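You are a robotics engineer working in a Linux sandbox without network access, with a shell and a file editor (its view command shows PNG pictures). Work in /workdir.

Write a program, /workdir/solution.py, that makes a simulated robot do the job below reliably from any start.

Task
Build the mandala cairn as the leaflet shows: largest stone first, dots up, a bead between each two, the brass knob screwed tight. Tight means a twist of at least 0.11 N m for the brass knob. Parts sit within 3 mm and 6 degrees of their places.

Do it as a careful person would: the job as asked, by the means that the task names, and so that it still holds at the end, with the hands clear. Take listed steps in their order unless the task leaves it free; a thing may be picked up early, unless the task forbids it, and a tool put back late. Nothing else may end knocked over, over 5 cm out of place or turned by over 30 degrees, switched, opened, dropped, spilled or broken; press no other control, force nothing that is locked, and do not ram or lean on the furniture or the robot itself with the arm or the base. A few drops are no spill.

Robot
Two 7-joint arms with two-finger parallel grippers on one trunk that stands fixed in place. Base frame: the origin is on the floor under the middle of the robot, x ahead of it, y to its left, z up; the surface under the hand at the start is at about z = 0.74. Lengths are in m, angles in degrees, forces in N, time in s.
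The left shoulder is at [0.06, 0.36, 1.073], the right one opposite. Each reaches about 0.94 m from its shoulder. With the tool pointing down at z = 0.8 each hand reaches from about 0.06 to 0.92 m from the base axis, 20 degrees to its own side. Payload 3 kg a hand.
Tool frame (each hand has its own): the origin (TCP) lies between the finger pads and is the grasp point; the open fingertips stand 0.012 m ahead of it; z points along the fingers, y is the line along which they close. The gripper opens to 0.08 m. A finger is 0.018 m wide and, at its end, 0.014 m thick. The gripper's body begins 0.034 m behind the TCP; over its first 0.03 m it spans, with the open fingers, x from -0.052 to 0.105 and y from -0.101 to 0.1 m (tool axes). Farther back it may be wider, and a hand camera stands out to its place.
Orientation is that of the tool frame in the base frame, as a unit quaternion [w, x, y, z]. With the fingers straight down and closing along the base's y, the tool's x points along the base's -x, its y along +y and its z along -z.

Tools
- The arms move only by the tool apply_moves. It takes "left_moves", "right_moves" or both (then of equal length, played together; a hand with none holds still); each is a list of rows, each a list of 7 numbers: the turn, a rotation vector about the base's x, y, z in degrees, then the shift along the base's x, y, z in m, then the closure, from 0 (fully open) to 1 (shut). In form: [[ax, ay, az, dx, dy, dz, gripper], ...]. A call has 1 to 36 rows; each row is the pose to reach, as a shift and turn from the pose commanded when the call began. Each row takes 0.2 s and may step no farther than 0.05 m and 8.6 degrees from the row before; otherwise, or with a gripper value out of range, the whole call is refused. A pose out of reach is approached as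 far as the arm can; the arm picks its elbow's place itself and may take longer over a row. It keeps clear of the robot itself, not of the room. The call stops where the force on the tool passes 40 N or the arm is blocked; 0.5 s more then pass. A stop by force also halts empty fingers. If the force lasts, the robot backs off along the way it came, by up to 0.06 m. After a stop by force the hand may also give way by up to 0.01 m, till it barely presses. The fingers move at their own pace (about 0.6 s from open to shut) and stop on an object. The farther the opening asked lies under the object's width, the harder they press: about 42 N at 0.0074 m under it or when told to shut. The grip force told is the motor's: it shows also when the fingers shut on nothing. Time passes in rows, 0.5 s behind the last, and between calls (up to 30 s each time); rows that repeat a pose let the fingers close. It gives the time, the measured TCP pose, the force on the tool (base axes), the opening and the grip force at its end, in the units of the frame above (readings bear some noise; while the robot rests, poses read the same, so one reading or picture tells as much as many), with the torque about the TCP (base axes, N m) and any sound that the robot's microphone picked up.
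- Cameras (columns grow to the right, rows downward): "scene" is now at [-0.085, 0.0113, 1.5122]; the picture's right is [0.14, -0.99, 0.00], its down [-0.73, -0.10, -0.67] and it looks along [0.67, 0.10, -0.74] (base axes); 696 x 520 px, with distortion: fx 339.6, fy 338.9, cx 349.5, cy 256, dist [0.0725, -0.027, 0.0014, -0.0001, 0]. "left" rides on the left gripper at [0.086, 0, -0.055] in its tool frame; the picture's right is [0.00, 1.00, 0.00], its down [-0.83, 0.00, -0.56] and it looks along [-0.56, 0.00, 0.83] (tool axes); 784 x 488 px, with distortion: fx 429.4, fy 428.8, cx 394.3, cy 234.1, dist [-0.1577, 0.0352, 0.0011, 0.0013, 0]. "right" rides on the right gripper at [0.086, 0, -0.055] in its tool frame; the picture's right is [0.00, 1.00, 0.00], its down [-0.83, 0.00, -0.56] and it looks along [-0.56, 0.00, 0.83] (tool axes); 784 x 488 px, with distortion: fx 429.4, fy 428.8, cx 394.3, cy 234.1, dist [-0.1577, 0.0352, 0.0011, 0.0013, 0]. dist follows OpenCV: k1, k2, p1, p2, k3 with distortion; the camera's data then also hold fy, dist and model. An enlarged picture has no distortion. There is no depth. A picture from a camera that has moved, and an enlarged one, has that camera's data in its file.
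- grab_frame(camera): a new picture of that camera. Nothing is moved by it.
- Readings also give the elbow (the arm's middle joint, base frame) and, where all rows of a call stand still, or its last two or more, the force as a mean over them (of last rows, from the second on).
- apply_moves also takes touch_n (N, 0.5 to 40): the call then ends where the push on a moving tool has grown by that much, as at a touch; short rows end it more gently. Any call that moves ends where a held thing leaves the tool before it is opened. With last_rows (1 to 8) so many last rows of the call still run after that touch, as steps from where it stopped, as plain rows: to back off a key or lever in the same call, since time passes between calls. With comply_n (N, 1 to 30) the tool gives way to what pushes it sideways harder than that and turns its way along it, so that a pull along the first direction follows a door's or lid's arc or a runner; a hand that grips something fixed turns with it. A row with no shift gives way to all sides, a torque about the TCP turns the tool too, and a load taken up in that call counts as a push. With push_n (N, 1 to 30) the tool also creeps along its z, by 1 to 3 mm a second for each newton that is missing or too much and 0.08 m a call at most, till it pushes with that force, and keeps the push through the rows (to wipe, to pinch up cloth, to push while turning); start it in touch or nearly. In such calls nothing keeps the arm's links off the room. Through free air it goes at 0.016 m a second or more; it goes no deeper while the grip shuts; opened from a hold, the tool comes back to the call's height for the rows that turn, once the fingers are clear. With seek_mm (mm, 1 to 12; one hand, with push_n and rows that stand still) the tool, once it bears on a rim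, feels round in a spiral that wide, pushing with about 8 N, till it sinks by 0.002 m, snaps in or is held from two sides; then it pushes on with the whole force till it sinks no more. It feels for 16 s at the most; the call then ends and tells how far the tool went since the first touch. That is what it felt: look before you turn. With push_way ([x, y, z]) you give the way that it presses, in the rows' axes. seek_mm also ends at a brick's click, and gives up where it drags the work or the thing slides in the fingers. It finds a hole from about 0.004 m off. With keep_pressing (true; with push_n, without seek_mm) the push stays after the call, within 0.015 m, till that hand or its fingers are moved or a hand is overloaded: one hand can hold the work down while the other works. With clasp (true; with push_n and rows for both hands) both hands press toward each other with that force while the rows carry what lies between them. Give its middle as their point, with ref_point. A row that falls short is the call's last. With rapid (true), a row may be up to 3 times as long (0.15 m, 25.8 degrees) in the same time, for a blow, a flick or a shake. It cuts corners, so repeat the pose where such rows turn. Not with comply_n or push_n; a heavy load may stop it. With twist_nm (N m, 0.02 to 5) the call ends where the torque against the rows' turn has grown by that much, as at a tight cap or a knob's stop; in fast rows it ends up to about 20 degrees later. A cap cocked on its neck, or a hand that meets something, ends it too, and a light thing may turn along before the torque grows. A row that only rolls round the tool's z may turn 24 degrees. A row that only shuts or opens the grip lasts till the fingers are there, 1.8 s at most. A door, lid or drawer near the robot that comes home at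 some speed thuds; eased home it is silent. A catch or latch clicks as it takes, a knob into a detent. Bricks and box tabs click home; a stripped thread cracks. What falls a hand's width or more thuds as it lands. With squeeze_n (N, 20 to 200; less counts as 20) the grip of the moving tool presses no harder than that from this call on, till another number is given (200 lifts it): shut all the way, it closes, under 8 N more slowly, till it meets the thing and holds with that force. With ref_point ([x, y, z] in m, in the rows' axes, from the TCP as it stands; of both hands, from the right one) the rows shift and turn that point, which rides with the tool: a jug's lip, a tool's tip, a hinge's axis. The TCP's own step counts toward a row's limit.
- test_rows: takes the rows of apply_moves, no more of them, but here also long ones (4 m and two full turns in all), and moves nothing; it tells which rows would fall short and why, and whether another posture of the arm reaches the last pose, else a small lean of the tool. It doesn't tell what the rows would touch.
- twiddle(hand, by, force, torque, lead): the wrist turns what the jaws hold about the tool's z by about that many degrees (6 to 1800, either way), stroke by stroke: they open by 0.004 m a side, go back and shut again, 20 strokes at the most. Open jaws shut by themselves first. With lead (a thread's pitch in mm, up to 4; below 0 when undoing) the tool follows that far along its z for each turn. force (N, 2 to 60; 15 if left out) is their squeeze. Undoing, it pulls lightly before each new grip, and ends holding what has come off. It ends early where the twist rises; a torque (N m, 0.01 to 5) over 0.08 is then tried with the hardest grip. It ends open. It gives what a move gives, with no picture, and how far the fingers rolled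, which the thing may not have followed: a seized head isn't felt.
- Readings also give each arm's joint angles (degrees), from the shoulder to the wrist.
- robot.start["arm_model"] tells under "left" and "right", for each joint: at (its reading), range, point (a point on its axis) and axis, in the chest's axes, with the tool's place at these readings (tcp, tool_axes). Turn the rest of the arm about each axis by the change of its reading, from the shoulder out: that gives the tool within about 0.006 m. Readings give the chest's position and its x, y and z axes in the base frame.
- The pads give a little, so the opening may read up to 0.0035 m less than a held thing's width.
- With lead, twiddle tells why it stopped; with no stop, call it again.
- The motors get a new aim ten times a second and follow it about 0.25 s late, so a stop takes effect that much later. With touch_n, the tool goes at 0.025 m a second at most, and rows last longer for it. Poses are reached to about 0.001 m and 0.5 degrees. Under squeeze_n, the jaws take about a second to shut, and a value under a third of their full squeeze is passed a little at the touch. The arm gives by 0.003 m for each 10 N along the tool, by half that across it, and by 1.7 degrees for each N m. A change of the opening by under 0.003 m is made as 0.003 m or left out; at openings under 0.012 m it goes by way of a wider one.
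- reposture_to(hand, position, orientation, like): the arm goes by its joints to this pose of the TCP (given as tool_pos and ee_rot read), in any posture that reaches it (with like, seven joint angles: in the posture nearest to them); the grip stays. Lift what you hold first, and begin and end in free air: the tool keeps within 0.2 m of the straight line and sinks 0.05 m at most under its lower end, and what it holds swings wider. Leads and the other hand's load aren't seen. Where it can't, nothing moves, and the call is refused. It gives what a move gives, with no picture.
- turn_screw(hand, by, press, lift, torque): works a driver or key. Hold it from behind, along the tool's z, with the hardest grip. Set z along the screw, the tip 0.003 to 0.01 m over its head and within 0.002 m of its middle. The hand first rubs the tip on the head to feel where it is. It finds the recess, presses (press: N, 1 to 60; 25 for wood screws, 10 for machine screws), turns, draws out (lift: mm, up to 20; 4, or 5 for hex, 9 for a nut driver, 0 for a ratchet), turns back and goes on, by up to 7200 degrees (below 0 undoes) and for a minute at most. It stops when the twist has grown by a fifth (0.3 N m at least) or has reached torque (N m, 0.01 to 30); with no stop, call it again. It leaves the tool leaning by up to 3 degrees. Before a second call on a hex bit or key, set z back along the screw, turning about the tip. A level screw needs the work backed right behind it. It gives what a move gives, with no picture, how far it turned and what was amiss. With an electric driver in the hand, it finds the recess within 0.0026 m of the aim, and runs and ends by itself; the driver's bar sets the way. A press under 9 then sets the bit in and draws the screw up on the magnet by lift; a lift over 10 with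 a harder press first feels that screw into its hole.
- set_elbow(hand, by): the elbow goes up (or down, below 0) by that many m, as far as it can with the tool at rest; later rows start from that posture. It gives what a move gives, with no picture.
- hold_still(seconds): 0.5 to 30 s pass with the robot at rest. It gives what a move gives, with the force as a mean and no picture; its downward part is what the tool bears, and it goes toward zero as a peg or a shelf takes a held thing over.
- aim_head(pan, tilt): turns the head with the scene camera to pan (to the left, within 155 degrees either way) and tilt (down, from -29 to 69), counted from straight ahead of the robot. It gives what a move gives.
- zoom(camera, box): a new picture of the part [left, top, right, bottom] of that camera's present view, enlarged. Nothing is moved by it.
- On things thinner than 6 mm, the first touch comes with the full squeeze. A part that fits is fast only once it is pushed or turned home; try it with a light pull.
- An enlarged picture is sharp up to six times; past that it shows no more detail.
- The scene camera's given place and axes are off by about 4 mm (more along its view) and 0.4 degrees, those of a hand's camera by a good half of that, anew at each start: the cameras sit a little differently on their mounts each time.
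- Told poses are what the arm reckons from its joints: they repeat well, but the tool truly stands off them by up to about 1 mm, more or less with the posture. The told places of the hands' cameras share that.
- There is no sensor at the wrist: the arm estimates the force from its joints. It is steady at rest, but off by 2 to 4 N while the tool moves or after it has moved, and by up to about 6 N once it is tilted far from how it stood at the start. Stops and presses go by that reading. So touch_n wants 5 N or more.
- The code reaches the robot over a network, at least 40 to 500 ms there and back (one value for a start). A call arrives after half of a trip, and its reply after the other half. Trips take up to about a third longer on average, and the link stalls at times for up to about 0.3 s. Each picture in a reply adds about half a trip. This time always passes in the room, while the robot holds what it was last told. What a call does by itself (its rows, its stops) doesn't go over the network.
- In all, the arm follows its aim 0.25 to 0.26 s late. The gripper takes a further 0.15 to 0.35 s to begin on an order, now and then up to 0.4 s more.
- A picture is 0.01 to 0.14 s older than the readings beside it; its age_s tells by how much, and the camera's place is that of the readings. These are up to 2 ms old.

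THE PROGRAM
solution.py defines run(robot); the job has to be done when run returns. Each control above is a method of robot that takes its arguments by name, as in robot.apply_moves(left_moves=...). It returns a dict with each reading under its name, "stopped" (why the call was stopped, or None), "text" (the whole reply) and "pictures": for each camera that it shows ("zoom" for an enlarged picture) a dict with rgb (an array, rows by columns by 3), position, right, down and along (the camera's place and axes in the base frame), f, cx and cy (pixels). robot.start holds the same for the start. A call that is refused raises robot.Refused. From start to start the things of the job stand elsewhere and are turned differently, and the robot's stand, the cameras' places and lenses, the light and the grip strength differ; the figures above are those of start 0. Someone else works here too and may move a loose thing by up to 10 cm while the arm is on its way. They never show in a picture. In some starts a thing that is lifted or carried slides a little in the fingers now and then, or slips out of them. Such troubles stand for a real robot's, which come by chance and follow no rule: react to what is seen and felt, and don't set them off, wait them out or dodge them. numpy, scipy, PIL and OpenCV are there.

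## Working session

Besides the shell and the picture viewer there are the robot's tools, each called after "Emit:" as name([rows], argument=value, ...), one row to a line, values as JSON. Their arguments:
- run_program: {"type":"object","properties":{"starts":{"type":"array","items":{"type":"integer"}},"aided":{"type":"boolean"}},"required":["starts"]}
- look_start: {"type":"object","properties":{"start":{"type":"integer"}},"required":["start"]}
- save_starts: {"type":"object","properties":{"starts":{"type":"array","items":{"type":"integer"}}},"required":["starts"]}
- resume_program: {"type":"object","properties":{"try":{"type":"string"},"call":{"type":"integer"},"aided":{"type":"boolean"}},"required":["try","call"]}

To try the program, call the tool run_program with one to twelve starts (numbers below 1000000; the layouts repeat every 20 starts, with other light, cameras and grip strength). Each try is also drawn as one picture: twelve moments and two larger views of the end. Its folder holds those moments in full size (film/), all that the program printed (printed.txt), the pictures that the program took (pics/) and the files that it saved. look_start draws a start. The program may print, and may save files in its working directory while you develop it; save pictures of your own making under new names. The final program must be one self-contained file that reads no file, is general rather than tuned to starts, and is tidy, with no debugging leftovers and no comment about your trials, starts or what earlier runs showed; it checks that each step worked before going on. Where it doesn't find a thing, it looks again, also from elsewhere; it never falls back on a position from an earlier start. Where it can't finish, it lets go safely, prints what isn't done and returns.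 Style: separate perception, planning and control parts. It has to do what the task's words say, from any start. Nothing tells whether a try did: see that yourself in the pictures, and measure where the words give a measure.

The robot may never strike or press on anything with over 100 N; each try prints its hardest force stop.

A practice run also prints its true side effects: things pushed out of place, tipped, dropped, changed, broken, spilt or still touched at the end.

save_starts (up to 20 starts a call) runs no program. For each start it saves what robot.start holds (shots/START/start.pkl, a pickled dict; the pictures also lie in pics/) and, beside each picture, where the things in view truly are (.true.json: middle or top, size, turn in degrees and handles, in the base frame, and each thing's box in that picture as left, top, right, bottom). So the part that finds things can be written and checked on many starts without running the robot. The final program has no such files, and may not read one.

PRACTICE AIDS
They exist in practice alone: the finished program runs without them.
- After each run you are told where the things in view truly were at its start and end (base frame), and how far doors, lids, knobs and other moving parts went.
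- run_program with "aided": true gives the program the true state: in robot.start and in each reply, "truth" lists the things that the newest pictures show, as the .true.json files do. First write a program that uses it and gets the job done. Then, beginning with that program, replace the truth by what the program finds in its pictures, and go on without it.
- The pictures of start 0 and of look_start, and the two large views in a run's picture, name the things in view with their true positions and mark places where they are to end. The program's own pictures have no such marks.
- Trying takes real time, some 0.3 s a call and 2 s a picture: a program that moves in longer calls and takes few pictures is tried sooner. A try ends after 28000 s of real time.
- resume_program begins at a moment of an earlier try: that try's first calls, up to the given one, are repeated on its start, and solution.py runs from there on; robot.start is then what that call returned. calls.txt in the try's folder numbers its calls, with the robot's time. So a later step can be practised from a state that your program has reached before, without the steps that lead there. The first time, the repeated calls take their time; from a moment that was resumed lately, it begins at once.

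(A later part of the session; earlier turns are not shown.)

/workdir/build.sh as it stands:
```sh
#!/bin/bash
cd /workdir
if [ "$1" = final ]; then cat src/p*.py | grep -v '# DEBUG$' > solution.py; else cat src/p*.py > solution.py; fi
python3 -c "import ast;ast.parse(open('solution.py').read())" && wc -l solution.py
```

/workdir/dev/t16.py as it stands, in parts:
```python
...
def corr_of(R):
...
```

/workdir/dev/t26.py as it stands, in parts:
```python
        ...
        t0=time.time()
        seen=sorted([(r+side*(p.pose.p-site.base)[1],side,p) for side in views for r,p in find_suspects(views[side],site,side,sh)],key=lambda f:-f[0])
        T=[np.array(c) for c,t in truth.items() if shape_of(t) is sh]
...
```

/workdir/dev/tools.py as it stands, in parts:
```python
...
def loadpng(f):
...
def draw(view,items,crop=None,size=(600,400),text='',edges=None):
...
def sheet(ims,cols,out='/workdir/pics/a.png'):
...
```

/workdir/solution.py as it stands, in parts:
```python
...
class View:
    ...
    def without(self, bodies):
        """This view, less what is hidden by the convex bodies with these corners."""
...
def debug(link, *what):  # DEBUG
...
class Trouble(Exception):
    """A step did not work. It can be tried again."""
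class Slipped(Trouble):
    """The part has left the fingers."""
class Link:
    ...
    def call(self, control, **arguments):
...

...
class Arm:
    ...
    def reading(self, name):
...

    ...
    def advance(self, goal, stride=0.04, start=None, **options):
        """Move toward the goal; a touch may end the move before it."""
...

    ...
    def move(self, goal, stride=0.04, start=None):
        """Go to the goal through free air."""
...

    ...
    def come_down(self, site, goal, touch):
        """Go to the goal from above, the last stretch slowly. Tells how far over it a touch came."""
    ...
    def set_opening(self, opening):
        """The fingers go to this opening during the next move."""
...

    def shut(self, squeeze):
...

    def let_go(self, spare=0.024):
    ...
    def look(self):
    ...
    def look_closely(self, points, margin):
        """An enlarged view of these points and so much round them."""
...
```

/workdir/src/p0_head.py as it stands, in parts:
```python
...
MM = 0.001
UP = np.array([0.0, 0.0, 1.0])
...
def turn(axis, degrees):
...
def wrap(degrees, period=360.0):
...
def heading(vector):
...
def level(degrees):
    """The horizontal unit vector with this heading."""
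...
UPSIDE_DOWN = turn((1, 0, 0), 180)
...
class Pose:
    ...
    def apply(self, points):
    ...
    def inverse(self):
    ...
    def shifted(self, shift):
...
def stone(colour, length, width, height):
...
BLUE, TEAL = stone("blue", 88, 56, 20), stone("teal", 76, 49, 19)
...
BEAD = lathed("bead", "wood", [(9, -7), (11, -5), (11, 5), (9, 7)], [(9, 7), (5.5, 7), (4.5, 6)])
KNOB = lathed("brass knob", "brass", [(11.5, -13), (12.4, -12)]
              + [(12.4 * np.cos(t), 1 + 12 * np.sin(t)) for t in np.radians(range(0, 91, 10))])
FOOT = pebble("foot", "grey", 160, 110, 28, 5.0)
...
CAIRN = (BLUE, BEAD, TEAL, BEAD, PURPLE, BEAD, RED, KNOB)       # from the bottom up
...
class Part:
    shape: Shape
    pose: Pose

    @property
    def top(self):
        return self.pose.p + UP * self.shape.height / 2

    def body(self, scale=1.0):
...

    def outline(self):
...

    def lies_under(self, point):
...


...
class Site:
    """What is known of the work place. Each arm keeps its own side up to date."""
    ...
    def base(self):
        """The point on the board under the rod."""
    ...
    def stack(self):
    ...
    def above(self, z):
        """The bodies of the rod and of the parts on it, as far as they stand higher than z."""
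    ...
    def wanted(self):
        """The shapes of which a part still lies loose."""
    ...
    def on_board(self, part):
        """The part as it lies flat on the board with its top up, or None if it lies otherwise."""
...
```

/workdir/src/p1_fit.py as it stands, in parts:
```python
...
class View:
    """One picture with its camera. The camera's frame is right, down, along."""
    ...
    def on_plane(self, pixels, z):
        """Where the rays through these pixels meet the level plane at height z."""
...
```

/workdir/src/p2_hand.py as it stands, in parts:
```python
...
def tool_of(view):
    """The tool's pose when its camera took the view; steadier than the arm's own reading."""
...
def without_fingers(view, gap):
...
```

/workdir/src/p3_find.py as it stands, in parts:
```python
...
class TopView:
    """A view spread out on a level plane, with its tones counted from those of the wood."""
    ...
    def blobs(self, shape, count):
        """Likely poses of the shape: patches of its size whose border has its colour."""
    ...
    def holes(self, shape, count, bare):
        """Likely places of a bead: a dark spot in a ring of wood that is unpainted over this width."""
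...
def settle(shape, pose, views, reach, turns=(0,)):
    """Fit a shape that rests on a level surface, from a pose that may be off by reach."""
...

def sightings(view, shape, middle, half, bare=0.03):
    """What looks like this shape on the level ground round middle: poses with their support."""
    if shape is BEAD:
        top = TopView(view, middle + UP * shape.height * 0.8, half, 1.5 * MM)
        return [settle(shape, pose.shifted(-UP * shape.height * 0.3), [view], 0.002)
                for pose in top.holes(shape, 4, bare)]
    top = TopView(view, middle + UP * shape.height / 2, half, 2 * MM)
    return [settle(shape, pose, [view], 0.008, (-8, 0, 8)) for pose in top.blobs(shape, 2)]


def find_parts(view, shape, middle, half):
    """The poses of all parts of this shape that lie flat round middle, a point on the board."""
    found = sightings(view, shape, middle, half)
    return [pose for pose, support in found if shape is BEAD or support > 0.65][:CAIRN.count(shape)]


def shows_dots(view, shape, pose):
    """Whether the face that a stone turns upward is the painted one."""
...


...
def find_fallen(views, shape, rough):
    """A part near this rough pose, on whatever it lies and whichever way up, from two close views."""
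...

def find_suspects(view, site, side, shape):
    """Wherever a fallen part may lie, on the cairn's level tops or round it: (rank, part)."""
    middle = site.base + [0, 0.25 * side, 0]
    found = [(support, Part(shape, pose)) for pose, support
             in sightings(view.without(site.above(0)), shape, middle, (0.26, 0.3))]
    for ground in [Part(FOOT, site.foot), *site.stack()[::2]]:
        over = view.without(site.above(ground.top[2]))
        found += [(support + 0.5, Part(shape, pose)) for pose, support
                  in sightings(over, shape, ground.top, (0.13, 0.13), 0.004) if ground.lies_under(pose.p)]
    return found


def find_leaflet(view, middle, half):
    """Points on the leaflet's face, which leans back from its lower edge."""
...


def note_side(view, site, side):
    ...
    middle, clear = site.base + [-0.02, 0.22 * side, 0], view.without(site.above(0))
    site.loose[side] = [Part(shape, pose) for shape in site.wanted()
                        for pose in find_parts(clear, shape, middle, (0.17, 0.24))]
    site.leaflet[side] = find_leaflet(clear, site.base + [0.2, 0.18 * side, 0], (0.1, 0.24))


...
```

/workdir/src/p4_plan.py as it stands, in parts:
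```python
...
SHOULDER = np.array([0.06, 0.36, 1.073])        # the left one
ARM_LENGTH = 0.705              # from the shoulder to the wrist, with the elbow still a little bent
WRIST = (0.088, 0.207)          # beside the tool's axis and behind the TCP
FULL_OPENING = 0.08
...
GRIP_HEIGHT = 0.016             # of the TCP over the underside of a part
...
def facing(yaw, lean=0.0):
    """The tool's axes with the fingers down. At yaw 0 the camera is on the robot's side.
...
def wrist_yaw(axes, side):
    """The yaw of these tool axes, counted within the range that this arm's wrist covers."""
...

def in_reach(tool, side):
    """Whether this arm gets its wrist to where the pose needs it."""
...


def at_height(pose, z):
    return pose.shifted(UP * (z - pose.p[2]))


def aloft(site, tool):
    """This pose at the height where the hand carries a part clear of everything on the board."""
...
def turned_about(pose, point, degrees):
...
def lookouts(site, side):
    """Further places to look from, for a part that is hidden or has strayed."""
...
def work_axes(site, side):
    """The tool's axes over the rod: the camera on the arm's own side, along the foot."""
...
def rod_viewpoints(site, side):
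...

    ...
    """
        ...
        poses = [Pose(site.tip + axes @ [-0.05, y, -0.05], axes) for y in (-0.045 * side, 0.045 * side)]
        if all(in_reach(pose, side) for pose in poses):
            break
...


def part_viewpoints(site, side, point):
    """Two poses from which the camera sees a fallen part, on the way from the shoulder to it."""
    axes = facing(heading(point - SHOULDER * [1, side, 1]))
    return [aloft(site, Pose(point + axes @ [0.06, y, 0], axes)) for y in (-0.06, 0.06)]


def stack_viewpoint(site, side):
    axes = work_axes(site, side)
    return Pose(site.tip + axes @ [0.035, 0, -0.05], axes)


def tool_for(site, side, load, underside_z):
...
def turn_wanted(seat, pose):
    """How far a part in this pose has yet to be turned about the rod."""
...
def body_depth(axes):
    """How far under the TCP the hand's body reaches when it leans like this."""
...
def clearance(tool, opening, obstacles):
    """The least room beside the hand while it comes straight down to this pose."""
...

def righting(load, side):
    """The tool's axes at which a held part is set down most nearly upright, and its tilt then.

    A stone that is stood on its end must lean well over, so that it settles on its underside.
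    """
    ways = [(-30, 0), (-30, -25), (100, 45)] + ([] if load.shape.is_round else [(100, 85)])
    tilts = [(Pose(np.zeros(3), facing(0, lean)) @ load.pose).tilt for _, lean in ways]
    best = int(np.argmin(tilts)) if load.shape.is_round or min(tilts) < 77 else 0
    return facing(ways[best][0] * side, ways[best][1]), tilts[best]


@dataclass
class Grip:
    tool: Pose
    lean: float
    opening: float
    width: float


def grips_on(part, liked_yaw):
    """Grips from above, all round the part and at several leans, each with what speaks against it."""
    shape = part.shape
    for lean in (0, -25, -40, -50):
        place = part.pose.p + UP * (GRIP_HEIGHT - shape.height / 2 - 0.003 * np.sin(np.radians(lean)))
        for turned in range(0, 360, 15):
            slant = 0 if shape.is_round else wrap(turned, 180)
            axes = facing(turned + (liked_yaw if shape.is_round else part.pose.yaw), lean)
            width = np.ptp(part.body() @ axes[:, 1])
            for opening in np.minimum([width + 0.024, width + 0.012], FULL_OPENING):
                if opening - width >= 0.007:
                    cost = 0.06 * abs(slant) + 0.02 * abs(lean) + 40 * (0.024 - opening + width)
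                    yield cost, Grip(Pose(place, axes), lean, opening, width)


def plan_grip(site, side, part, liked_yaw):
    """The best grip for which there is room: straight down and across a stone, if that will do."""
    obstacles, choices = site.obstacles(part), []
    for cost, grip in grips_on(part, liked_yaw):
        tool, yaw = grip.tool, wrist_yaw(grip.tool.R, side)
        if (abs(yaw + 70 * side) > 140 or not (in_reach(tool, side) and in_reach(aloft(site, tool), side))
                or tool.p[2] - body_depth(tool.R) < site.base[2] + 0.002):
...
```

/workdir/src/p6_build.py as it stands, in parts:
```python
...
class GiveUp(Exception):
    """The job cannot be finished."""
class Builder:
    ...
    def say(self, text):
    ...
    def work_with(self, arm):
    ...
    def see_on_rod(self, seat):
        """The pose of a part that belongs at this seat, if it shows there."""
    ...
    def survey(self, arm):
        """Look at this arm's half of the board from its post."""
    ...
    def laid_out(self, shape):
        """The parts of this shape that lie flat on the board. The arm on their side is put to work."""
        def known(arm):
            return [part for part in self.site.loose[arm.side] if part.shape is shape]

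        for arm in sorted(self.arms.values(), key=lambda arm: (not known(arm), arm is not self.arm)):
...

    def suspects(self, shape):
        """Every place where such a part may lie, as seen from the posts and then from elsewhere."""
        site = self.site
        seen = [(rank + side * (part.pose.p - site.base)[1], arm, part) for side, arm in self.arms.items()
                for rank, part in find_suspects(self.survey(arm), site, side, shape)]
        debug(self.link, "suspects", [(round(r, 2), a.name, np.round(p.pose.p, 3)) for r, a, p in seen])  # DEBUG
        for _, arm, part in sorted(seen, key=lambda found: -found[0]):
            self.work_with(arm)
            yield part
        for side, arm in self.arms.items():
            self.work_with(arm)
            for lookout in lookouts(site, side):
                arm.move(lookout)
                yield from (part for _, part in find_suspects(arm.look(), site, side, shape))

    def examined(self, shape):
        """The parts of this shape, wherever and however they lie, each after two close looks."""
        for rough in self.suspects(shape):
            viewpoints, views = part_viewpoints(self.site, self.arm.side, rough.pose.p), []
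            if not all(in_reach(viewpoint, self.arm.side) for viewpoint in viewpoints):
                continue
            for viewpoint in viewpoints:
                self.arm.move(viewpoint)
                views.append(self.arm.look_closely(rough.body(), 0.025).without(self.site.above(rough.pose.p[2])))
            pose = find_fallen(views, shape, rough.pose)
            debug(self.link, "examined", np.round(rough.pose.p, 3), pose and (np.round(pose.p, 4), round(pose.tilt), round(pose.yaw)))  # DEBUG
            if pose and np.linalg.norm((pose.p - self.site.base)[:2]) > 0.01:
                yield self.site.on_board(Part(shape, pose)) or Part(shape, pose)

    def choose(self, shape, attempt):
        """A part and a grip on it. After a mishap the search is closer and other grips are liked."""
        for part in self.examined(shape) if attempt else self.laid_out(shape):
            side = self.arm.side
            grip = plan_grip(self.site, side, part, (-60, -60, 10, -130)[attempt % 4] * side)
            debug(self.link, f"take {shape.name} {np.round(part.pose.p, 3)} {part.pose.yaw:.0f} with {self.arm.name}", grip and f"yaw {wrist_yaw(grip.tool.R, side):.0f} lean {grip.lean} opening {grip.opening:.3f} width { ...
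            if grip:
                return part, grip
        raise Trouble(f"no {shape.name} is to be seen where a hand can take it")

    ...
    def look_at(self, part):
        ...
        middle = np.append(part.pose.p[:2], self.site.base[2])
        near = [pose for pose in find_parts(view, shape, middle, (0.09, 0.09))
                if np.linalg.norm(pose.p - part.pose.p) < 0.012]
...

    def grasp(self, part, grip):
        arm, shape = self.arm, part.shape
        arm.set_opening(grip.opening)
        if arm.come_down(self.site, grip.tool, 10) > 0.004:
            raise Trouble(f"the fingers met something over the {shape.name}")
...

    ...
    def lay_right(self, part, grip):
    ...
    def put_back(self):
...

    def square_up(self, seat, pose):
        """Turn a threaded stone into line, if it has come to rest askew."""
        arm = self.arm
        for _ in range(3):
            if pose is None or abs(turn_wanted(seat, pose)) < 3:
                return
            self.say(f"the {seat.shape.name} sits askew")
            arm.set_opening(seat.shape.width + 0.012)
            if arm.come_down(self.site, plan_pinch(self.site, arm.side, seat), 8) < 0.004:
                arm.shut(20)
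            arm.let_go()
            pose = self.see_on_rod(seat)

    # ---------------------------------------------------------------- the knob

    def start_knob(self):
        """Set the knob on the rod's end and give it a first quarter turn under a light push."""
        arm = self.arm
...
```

View /workdir/runs/019_start16/film.png

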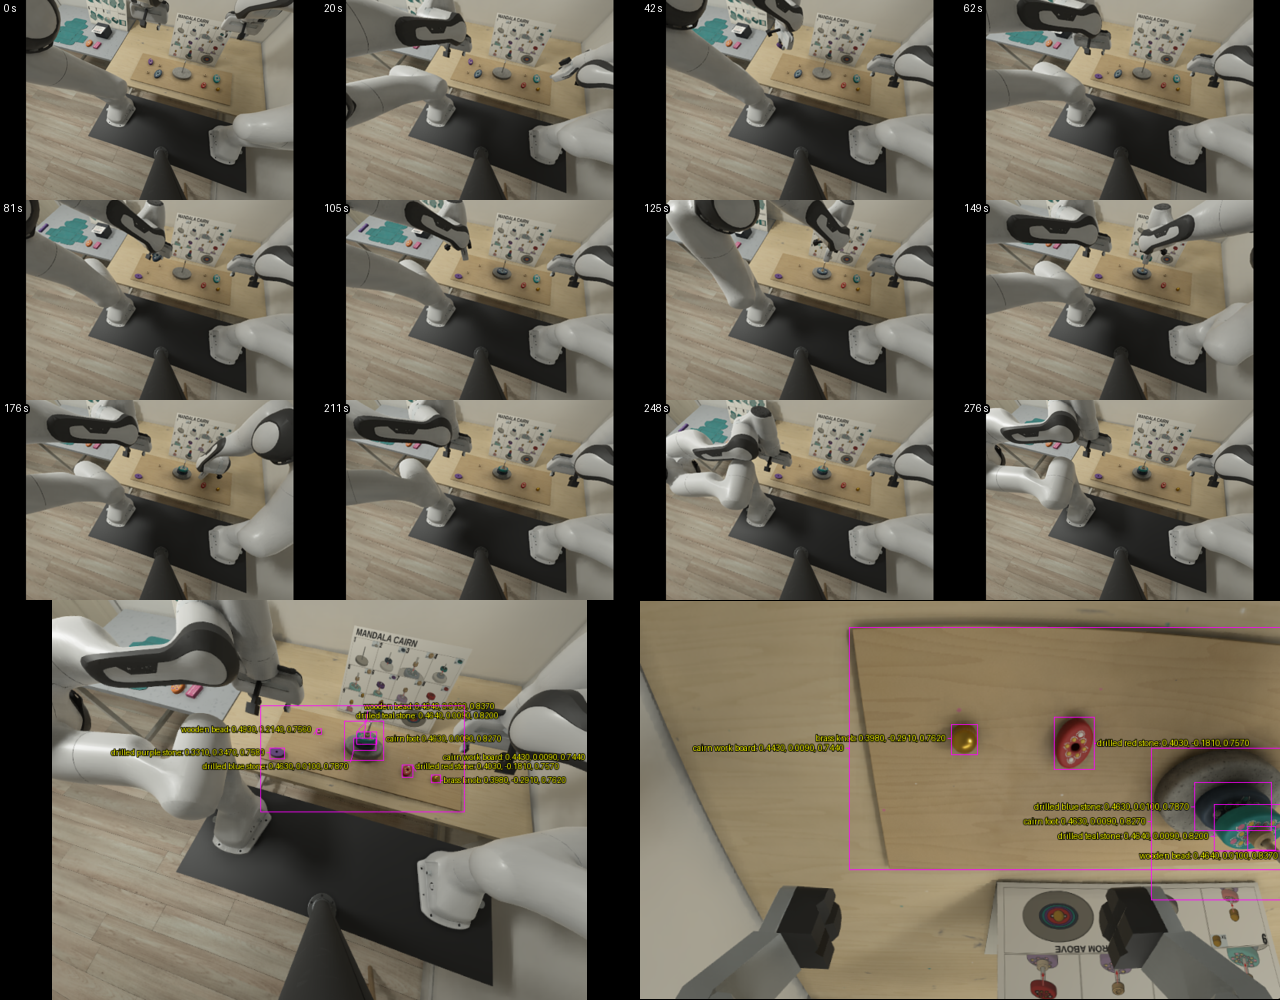

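```bash
cd /workdir && grep -n "rod \[" runs/019_start2/debug.txt | cut -c1-60 | tr '\n' ';'; echo; awk '$2>130 && $2<147' runs/019_start2/calls.txt | tr '\n' ';'; echo; ls runs/019_start2/pics | grep png | awk -F_ '$1>72 && $1<100' | tr '\n' ' '; python3 - <<'E'
exec(open('/workdir/dev/tools.py').read())
v=View(loadpng('/workdir/start0/pics/000_scene.png'))
print(v.on_plane(np.array([[605,352],[540,172],[200,168],[75,305]],float),0.74), v.on_plane(np.array([[590,400],[620,470]],float),0.0))
E
```

```text
1:   8.3 rod [0.5631 0.0085 0.9061];11:  51.1 rod [0.5628 0.0086 0.9063];23: 101.4 rod [ 0.5639 -0.0065  0.906 ];31: 136.6 rod [ 0.564  -0.0053  0.906 ];36: 162.4 rod [ 0.564  -0.0056  0.9064];41: 188.3 rod [ 0.5641 -0.0056  0.9067];46: 214.4 rod [ 0.564  -0.0053  0.9066];56: 262.5 rod [ 0.5638 -0.0052  0.9065];61: 288.1 rod [ 0.5638 -0.0054  0.9066];66: 314.5 rod [ 0.5638 -0.0051  0.9063];74: 349.7 rod [ 0.5638 -0.0053  0.9066];82: 381.9 rod [ 0.5638 -0.0062  0.906 ];90: 417.0 rod [ 0.5639 -0.0064  0.9062];98: 449.4 rod [ 0.5639 -0.0052  0.9063];121: 574.0 rod [ 0.5639 -0.0048  0.907 ];
82 131.4 s apply_moves;83 131.5 s grab_frame;84 134.9 s apply_moves;85 135.1 s zoom;86 136.6 s apply_moves;87 136.7 s zoom;88 140.0 s apply_moves;89 141.6 s apply_moves;90 141.8 s grab_frame;91 143.0 s apply_moves;92 144.6 s apply_moves;93 146.3 s apply_moves;
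073_left.png 075_left.png 078_zoom.png 080_zoom.png 084_left.png 091_left.png 092_zoom.png 096_zoom.png [[ 0.3898 -0.5347  0.74  ]
 [ 1.1473 -0.5541  0.74  ]
 [ 0.9897  0.7597  0.74  ]
 [ 0.3343  0.8016  0.74  ]] [[ 0.6031 -0.9183  0.    ]
 [ 0.3527 -0.9418  0.    ]]
```

```bash
cd /workdir && cat > dev/t27.py <<'E'
exec(open('/workdir/dev/t16.py').read().split("if __name__")[0])
R='/workdir/runs/019_start2/pics/'; C=corr_of(R); ims=[]
site=Site(Pose(np.array([0.564,-0.0053,0.763])))
for f in sorted(glob.glob(R+'*right.png')):
    v=View(loadpng(f),C['right']); t=tool_of(v)
    if t.p[2]<0.85 and np.linalg.norm(t.p[:2]-[0.593,-0.271])<0.02:
        v=without_fingers(v,0.073); P=find_parts(v,TEAL,np.array([0.593,-0.271,0.749]),(0.09,0.09))
        print(f[-14:],t.p,P and (P[0].p,P[0].yaw)); ims.append(draw(v,[(TEAL,P[0])],None,(588,366),f[-14:]))
sheet(ims[:1]+ims[-2:],3)
E
python3 dev/t27.py; grep -v "rod \[\|held \|foot support\|twiddle" runs/019_start2/debug.txt | cut -c1-190 | sed 's/array//g; s/np.float64//g' | sed -n '37,52p'
```

```text
/111_right.png [ 0.5924 -0.2715  0.8095] (array([ 0.593 , -0.2714,  0.7578]), 10.472977879896275)
/132_right.png [ 0.5944 -0.2709  0.8094] (array([ 0.593 , -0.2713,  0.7577]), 10.53126023080337)
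/153_right.png [ 0.5949 -0.2704  0.81  ] (array([ 0.593 , -0.2714,  0.7578]), 10.654005943674798)
/173_right.png [ 0.5925 -0.2711  0.8107] (array([ 0.5916, -0.2703,  0.7579]), 10.12018255348719)
/208_right.png [ 0.5928 -0.2717  0.8106] (array([ 0.5927, -0.2713,  0.7576]), 10.629320347082546)
/227_right.png [ 0.5932 -0.2714  0.8103] (array([ 0.5929, -0.2714,  0.7578]), 10.479579112089345)
/247_right.png [ 0.5921 -0.2712  0.8115] (array([ 0.5915, -0.2702,  0.758 ]), 10.07388458480779)
 237.1 take teal stone [ 0.595 -0.27   0.754] 10 with right yaw 10 lean 0 opening 0.073 width 0.049 room 0.024
 237.1 ## the teal stone has to be laid right first
 244.8 ## the fingers met something over the teal stone
 250.1 suspects [((1.07), 'right', ([ 0.592, -0.272,  0.759]))]
 254.8 examined [ 0.592 -0.272  0.759] (([ 0.5925, -0.2717,  0.7581]), 3, 10)
 254.8 take teal stone [ 0.593 -0.272  0.759] 10 with right yaw 10 lean 0 opening 0.073 width 0.049 room 0.026
 270.5 ## the fingers met something over the teal stone
 275.9 suspects [((1.07), 'right', ([ 0.592, -0.271,  0.759]))]
 280.6 examined [ 0.592 -0.271  0.759] (([ 0.5927, -0.2718,  0.7579]), 1, 10)
 280.6 take teal stone [ 0.593 -0.272  0.759] 10 with right yaw 10 lean 0 opening 0.073 width 0.049 room 0.026
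 296.4 ## the fingers met something over the teal stone
 301.9 suspects [((1.05), 'right', ([ 0.592, -0.272,  0.759]))]
 306.5 examined [ 0.592 -0.272  0.759] (([ 0.5926, -0.2715,  0.7579]), 3, 10)
 306.5 take teal stone [ 0.593 -0.272  0.759] 10 with right yaw 190 lean 0 opening 0.073 width 0.049 room 0.025
 336.7 in [ 0.5637 -0.0058  0.8759] short 0.0006 F [0.4, -1.3, 0.7]
 341.4 seated teal stone [ 0.2 -0.3 -2. ] yaw -0.1 support 0.85
```

View /workdir/pics/a.png

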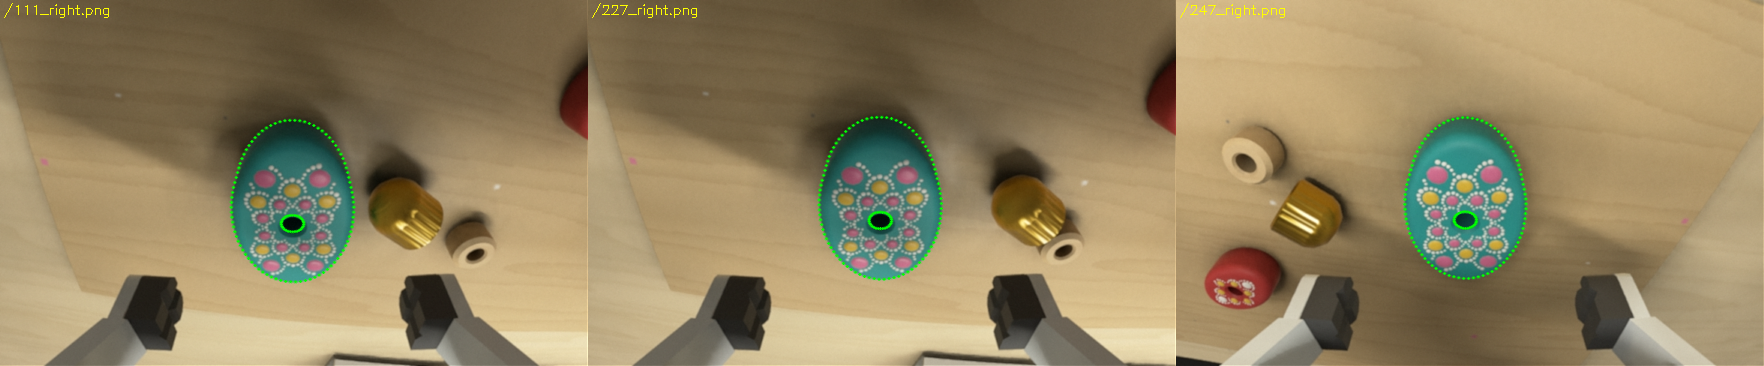

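```bash
cd /workdir && python3 - <<'E'
def sub(path, old, new, count=1):
    s=open(path).read(); assert old in s, (path, old[:60]); open(path,'w').write(s.replace(old,new,count))
def between(path, a, b, new):
    s=open(path).read(); i=s.index(a); j=s.index(b,i) if b else len(s); open(path,'w').write(s[:i]+new+s[j:])
f='src/p0_head.py'
sub(f,'''    shape: Shape
    pose: Pose

    @property
    def top''','''    shape: Shape
    pose: Pose
    support: float = 1.0        # the share of its edges that the pictures bore out

    @property
    def top''')
f='src/p3_find.py'
between(f,'def sightings(','def shows_dots(','''def sightings(view, shape, middle, half, bare=0.03):
    """Whatever looks like this shape on the level ground round middle, best first."""
    if shape is BEAD:
        top = TopView(view, middle + UP * shape.height * 0.8, half, 1.5 * MM)
        return [Part(shape, *settle(shape, pose.shifted(-UP * shape.height * 0.3), [view], 0.002))
                for pose in top.holes(shape, 4, bare)]
    top = TopView(view, middle + UP * shape.height / 2, half, 2 * MM)
    return sorted((Part(shape, *settle(shape, pose, [view], 0.008, (-8, 0, 8))) for pose in top.blobs(shape, 2)),
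                  key=lambda part: -part.support)


def lies_flat(part):
    """Whether a sighting bears out that the part lies flat; of a bead, the hole shows it."""
    return part.shape is BEAD or part.support > 0.65


''')
between(f,'def find_suspects(','def find_leaflet(','''def find_suspects(view, site, side, shape):
    """Wherever a fallen part may lie: round the cairn, or on its level tops."""
    found = sightings(view.without(site.above(0)), shape, site.base + [0, 0.25 * side, 0], (0.26, 0.3))
    for ground in [Part(FOOT, site.foot), *site.stack()[::2]]:
        over = view.without(site.above(ground.top[2]))
        found += [part for part in sightings(over, shape, ground.top, (0.13, 0.13), 0.004)
                  if ground.lies_under(part.pose.p)]
    return found


''')
sub(f,'''    site.loose[side] = [Part(shape, pose) for shape in site.wanted()
                        for pose in find_parts(clear, shape, middle, (0.17, 0.24))]
''','''    site.loose[side] = [part for shape in site.wanted()
                        for part in sightings(clear, shape, middle, (0.17, 0.24))[:CAIRN.count(shape)]]
''')
f='src/p4_plan.py'
sub(f,'''ARM_LENGTH = 0.705              # from the shoulder to the wrist, with the elbow still a little bent
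''','''ARM_SPAN = (0.21, 0.705)        # from the shoulder to the wrist, with the elbow not quite at its ends
''')
between(f,'def in_reach(','def at_height(','''def in_reach(site, side, tool):
    """Whether this arm gets to the pose, without leaning out toward what stands beside the table."""
    wrist = tool.apply([0, 0, -WRIST[1]])
    x, y, z = wrist - SHOULDER * [1, side, 1]
    out = np.hypot(x, y) - WRIST[0]
    leans_out = side * (wrist - site.base)[1] > 0.33 and side * (wrist - tool.p)[1] > 0.02
    return out > ARM_SPAN[0] and np.hypot(out, z) < ARM_SPAN[1] and not leans_out


def within_wrist_range(axes, side):
    return abs(wrist_yaw(axes, side) + 70 * side) <= 140


''')
sub(f,'in_reach(pose, side) for pose in poses','in_reach(site, side, pose) for pose in poses')
between(f,'def part_viewpoints(','def stack_viewpoint(','''def part_viewpoints(site, side, point):
    """Two poses from which the camera sees a fallen part, if can be from the shoulder's side."""
    for swing in (0, -50, -100, -150):
        axes = facing(heading(point - SHOULDER * [1, side, 1]) + swing * side)
        poses = [aloft(site, Pose(point + axes @ [0.08, y, 0], axes)) for y in (-0.06, 0.06)]
        if within_wrist_range(axes, side) and all(in_reach(site, side, pose) for pose in poses):
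            return poses
    return []


''')
between(f,'def righting(',None,'''def righting(load, side):
    """The tool's axes at which a held part is set down most nearly upright, and its tilt then.

    A stone that is stood on its end must lean well over, so that it settles on its underside.
    """
    ways = [(30, 0), (30, -25), (100, 45), (100, 65 if load.shape.is_round else 85)]
    tilts = [(Pose(np.zeros(3), facing(0, lean)) @ load.pose).tilt for _, lean in ways]
    best = int(np.argmin(np.maximum(tilts, 24))) if load.shape.is_round or min(tilts) < 77 else 0
    return facing(ways[best][0] * side, ways[best][1]), tilts[best]


@dataclass
class Grip:
    tool: Pose
    lean: float
    opening: float
    width: float


def grips_on(part):
    """Grips from above, all round the part and at several leans, each with what speaks against it."""
    shape = part.shape
    along = part.pose.R[:, 2 if shape.is_round else 0]
    for lean in (0, -25, -40, -50):
        place = part.pose.p + UP * (GRIP_HEIGHT - shape.height / 2 - 0.003 * np.sin(np.radians(lean)))
        for turned in range(0, 360, 15):
            axes = facing(heading(along) + turned, lean)
            slant = np.degrees(np.arcsin(min(abs(along @ axes[:, 1]), 1)))
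            width = np.ptp(part.body() @ axes[:, 1])
            for opening in np.minimum([width + 0.024, width + 0.012], FULL_OPENING):
                if opening - width >= 0.007:
                    cost = 0.06 * slant + 0.02 * abs(lean) + 40 * (0.024 - opening + width)
                    yield cost, Grip(Pose(place, axes), lean, opening, width)


def plan_grip(site, side, part, liked_yaw):
    """The best grip for which there is room: straight down and across a stone, if that will do."""
    obstacles, choices = site.obstacles(part), []
    for cost, grip in grips_on(part):
        tool = grip.tool
        if not (within_wrist_range(tool.R, side) and tool.p[2] - body_depth(tool.R) > site.base[2] + 0.002
                and in_reach(site, side, tool) and in_reach(site, side, aloft(site, tool))):
            continue
        room = clearance(tool, grip.opening, obstacles)
        if room > -0.002:
            tilt = righting(Part(part.shape, tool.inverse() @ part.pose), side)[1]
            cost += 400 * max(0.007 - room, 0) + 0.05 * tilt + abs(wrist_yaw(tool.R, side) - liked_yaw) / 200
            choices.append((cost, grip))
    return min(choices, key=lambda choice: choice[0])[1] if choices else None


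def plan_release(site, side, load, obstacles):
    """Where the hand sets a fallen part down: a place on the board with room for both."""
    axes = righting(load, side)[0]
    height = max(-np.min(load.body() @ axes[2]) - 0.002, body_depth(axes) + 0.003)

    def merit(tool):
        round_load = np.linalg.norm((obstacles - tool.p)[:, :2], axis=1).min() - load.shape.length / 2
        for_hand = min(clearance(tool, FULL_OPENING, obstacles), round_load, 0.004)
        return in_reach(site, side, tool), for_hand, min(round_load, 0.07)

    spots = ((-0.11, 0.05), (-0.11, 0.12), (-0.05, 0.15), (0.05, 0.15), (-0.05, 0.25), (0.05, 0.25))
    return max((Pose(site.base + [x, y * side, height], axes) for x, y in spots), key=merit)


def plan_pinch(site, side, stone, opening):
    """A grip across a threaded stone, as near to the rod as a leaning hand gets, if there is room."""
    yaw = -90 * side + wrap(stone.pose.yaw + 90 * side, 180)
    middle = stone.pose.p + UP * (0.018 - stone.shape.height / 2)
    tools = (Pose(middle - level(yaw) * out, facing(yaw, -40)) for out in np.arange(0.014, 0.033, 0.002))
    return next((tool for tool in tools if clearance(tool, opening, site.obstacles(stone)) > 0), None)
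''')
f='src/p6_build.py'
sub(f,'if part.shape is shape]\n','if part.shape is shape and lies_flat(part)]\n')
between(f,'    def suspects(','    def choose(','''    def suspects(self, shape):
        """Every place where such a part may lie, as seen from the posts and then from elsewhere.

        One on the cairn comes first, for the next stone would shut it in.
        """
        def rank(found):
            arm, part = found
            _, y, z = part.pose.p - site.base
            return part.support + 0.5 * (z > FOOT.height) + y * arm.side

        site = self.site
        seen = [(arm, part) for side, arm in self.arms.items()
                for part in find_suspects(self.survey(arm), site, side, shape)]
        debug(self.link, "suspects", *[f"{rank((a, p)):.2f} {a.name} {np.round(p.pose.p, 3)}" for a, p in seen])  # DEBUG
        for arm, part in sorted(seen, key=rank, reverse=True):
            self.work_with(arm)
            yield part
        for side, arm in self.arms.items():
            self.work_with(arm)
            for lookout in lookouts(site, side):
                arm.move(lookout)
                yield from find_suspects(arm.look(), site, side, shape)

    def examined(self, shape):
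        """The parts of this shape, wherever and however they lie, each after two close looks."""
        site = self.site
        for rough in self.suspects(shape):
            views = []
            for viewpoint in part_viewpoints(site, self.arm.side, rough.pose.p):
                self.arm.move(viewpoint)
                views.append(self.arm.look_closely(rough.body(), 0.025).without(site.above(rough.pose.p[2])))
            pose = find_fallen(views, shape, rough.pose) if views else None
            debug(self.link, "examined", np.round(rough.pose.p, 3), pose and f"{np.round(pose.p, 4)} tilt {pose.tilt:.0f} way {heading(pose.R[:, 2]):.0f}")  # DEBUG
            if pose and np.linalg.norm((pose.p - site.base)[:2]) > 0.01:
                yield site.on_board(Part(shape, pose)) or Part(shape, pose)

''')
between(f,"        near = [pose for pose in find_parts(","    def grasp(",'''        near = [seen for seen in sightings(view, shape, middle, (0.09, 0.09))
                if lies_flat(seen) and np.linalg.norm(seen.pose.p - part.pose.p) < 0.012]
        if not near:
            raise Trouble(f"the {shape.name} does not lie as it was seen")
        if not shape.is_round and not shows_dots(view, shape, near[0].pose):
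            raise Trouble(f"the {shape.name} shows no dots")
        return near[0]

''')
sub(f,'grip.tool, 10) > 0.004','grip.tool, 10) > 0.006')
between(f,'    def square_up(','    # ---------------------------------------------------------------- the knob','''    def square_up(self, seat, pose):
        """Turn a threaded stone into line, if it has come to rest askew."""
        arm, opening = self.arm, seat.shape.width + 0.014
        for _ in range(3):
            if pose is None or abs(turn_wanted(seat, pose)) < 4:
                return
            self.say(f"the {seat.shape.name} sits askew")
            pinch = plan_pinch(self.site, arm.side, Part(seat.shape, Pose(seat.pose.p, pose.R)), opening)
            arm.set_opening(opening)
            if pinch and arm.come_down(self.site, pinch, 8) < 0.004:
                arm.shut(20)
                debug(self.link, "pinch", np.round(pinch.p - seat.pose.p, 4), arm.gap, arm.reading("wrist_force"))  # DEBUG
                arm.advance(turned_about(arm.tool, seat.pose.p, turn_wanted(seat, pose)))
                arm.let_go(0.014)
            pose = self.see_on_rod(seat)

''')
E
cat > dev/flip.py <<'E'


class Test(Builder):
    def get_bearings(self):
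        super().get_bearings()
        self.rng = np.random.default_rng(int(abs(self.site.foot.p[0] * 1e5)))
        self.spoilt = set()
        self.link.call("zoom", camera="scene", box=[150, 60, 550, 360])

    def add_part(self):
        n, site = self.site.threaded, self.site
        shape = CAIRN[n]
        try:
            if shape is KNOB or (shape is not BEAD and self.rng.random() < 0.3):
                self.say("SPOIL flip")
                part = next(self.laid_out(shape))
                fake = Part(shape, Pose(part.pose.p, part.pose.R @ UPSIDE_DOWN))
                self.lay_right(fake, plan_grip(site, self.arm.side, fake, -60 * self.arm.side))
        except Trouble as t:
            self.say(t)
            self.put_back()
        super().add_part()

    def thread(self, seat):
        n, site, arm = self.site.threaded, self.site, self.arm
        if n not in self.spoilt:
            self.spoilt.add(n)
            if seat.shape is BEAD and self.rng.random() < 0.6:
                self.say("SPOIL bead on stone")
                under = site.seat(n - 1)
                way = level(site.foot.yaw + self.rng.choice([0, 180]) + self.rng.uniform(-20, 20))
                spot = site.tip + way * under.shape.length * 0.33 + UP * 0.034
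                arm.move(Pose(spot, work_axes(site, arm.side)))
                arm.advance(at_height(arm.tool, 0.876), 0.01)
                arm.let_go()
                raise Slipped("dropped on purpose")
            if seat.shape is not BEAD and self.rng.random() < 0.7:
                by = self.rng.choice([-9, -6, 6, 9])
                self.say(f"MISTURN {by}")
                seat = Part(seat.shape, Pose(seat.pose.p, turn(UP, by) @ seat.pose.R))
        super().thread(seat)

    def tighten_knob(self):
        raise GiveUp("enough")


Builder = Test
E
sed -i 's/r+side/p.support+side/; s/for r,p in find_suspects/for p in find_suspects/' dev/t26.py; python3 dev/t26.py | grep "^  " | cut -c1-130; ./build.sh; cat dev/flip.py >> solution.py
```

```text
     purple stone [-0.107  0.065  0.01 ] tilt 179 yaw 19 lean -25 room 0.024 -> [-0.11   0.05   0.055] tilt 71 0.0s
     bead [-0.034  0.01   0.035] tilt 1 yaw 20 lean -40 room 0.003 -> [-0.11   0.05   0.018] tilt 15 0.0s
     teal stone [-0.072 -0.239  0.01 ] tilt 178 yaw -55 lean -25 room 0.048 -> [-0.11  -0.12   0.055] tilt 70 0.0s
     red stone [-0.044 -0.312  0.009] tilt 178 yaw 125 lean 0 room 0.025 -> [-0.11  -0.12   0.015] tilt 178 0.0s
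     purple stone [-0.081  0.328  0.009] tilt 179 yaw 52 lean -25 room 0.013 -> [-0.11   0.05   0.055] tilt 71 0.0s
     teal stone [-0.064 -0.066  0.023] tilt 23 yaw 66 lean -25 room -0.001 -> [-0.05  -0.25   0.021] tilt 15 0.0s
     brass knob [ 0.031 -0.015  0.041] tilt 0 yaw 141 lean -40 room 0.005 -> [-0.05  -0.25   0.018] tilt 15 0.0s
     purple stone [0.008 0.294 0.009] tilt 178 yaw -164 lean -25 room 0.046 -> [-0.11   0.05   0.055] tilt 69 0.0s
     bead [-0.008  0.033  0.036] tilt 1 yaw -66 lean -40 room 0.008 -> [-0.11   0.05   0.018] tilt 16 0.0s
     teal stone [-0.096 -0.253  0.01 ] tilt 179 yaw -18 lean -25 room 0.140 -> [-0.11  -0.12   0.055] tilt 70 0.0s
     brass knob [-0.021 -0.242  0.012] tilt 88 yaw -62 lean 0 room 0.007 -> [-0.11  -0.12   0.038] tilt 23 0.0s
     red stone [-0.051 -0.304  0.009] tilt 178 yaw -29 lean -25 room 0.044 -> [-0.11  -0.12   0.055] tilt 71 0.0s
     brass knob [ 0.04  -0.434  0.005] tilt 1 yaw 54 lean 0 room 0.085 -> [-0.11  -0.12   0.014] tilt 1 0.0s
     purple stone [0.005 0.241 0.009] tilt 177 yaw -122 lean -25 room 0.011 -> [-0.11   0.05   0.055] tilt 70 0.0s
     bead [0.031 0.013 0.035] tilt 1 yaw -138 lean -40 room 0.004 -> [-0.11   0.05   0.018] tilt 15 0.0s
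     red stone [-0.092 -0.201  0.008] tilt 178 yaw -59 lean -25 room 0.028 -> [-0.11  -0.12   0.055] tilt 70 0.0s
     purple stone [ 0.133  0.58  -0.001] tilt 2 yaw -63 lean 0 room 0.253 -> [-0.11   0.05   0.015] tilt 2 0.0s
     bead [0.033 0.028 0.036] tilt 1 yaw -125 lean -40 room 0.007 -> [-0.11   0.05   0.018] tilt 15 0.0s
     red stone [-0.091 -0.252  0.01 ] tilt 178 yaw -63 lean -25 room 0.064 -> [-0.11  -0.05   0.055] tilt 70 0.0s
     brass knob [-0.095 -0.354  0.012] tilt 93 yaw -13 lean 0 room 0.009 -> [-0.11  -0.12   0.038] tilt 64 0.0s
     purple stone [-0.012  0.247  0.009] tilt 178 yaw -109 lean -25 room 0.013 -> [-0.11   0.05   0.055] tilt 70 0.0s
     bead [0.036 0.166 0.009] tilt 3 yaw -98 lean 0 room 0.008 -> [-0.11   0.05   0.014] tilt 3 0.0s
1475 solution.py
```

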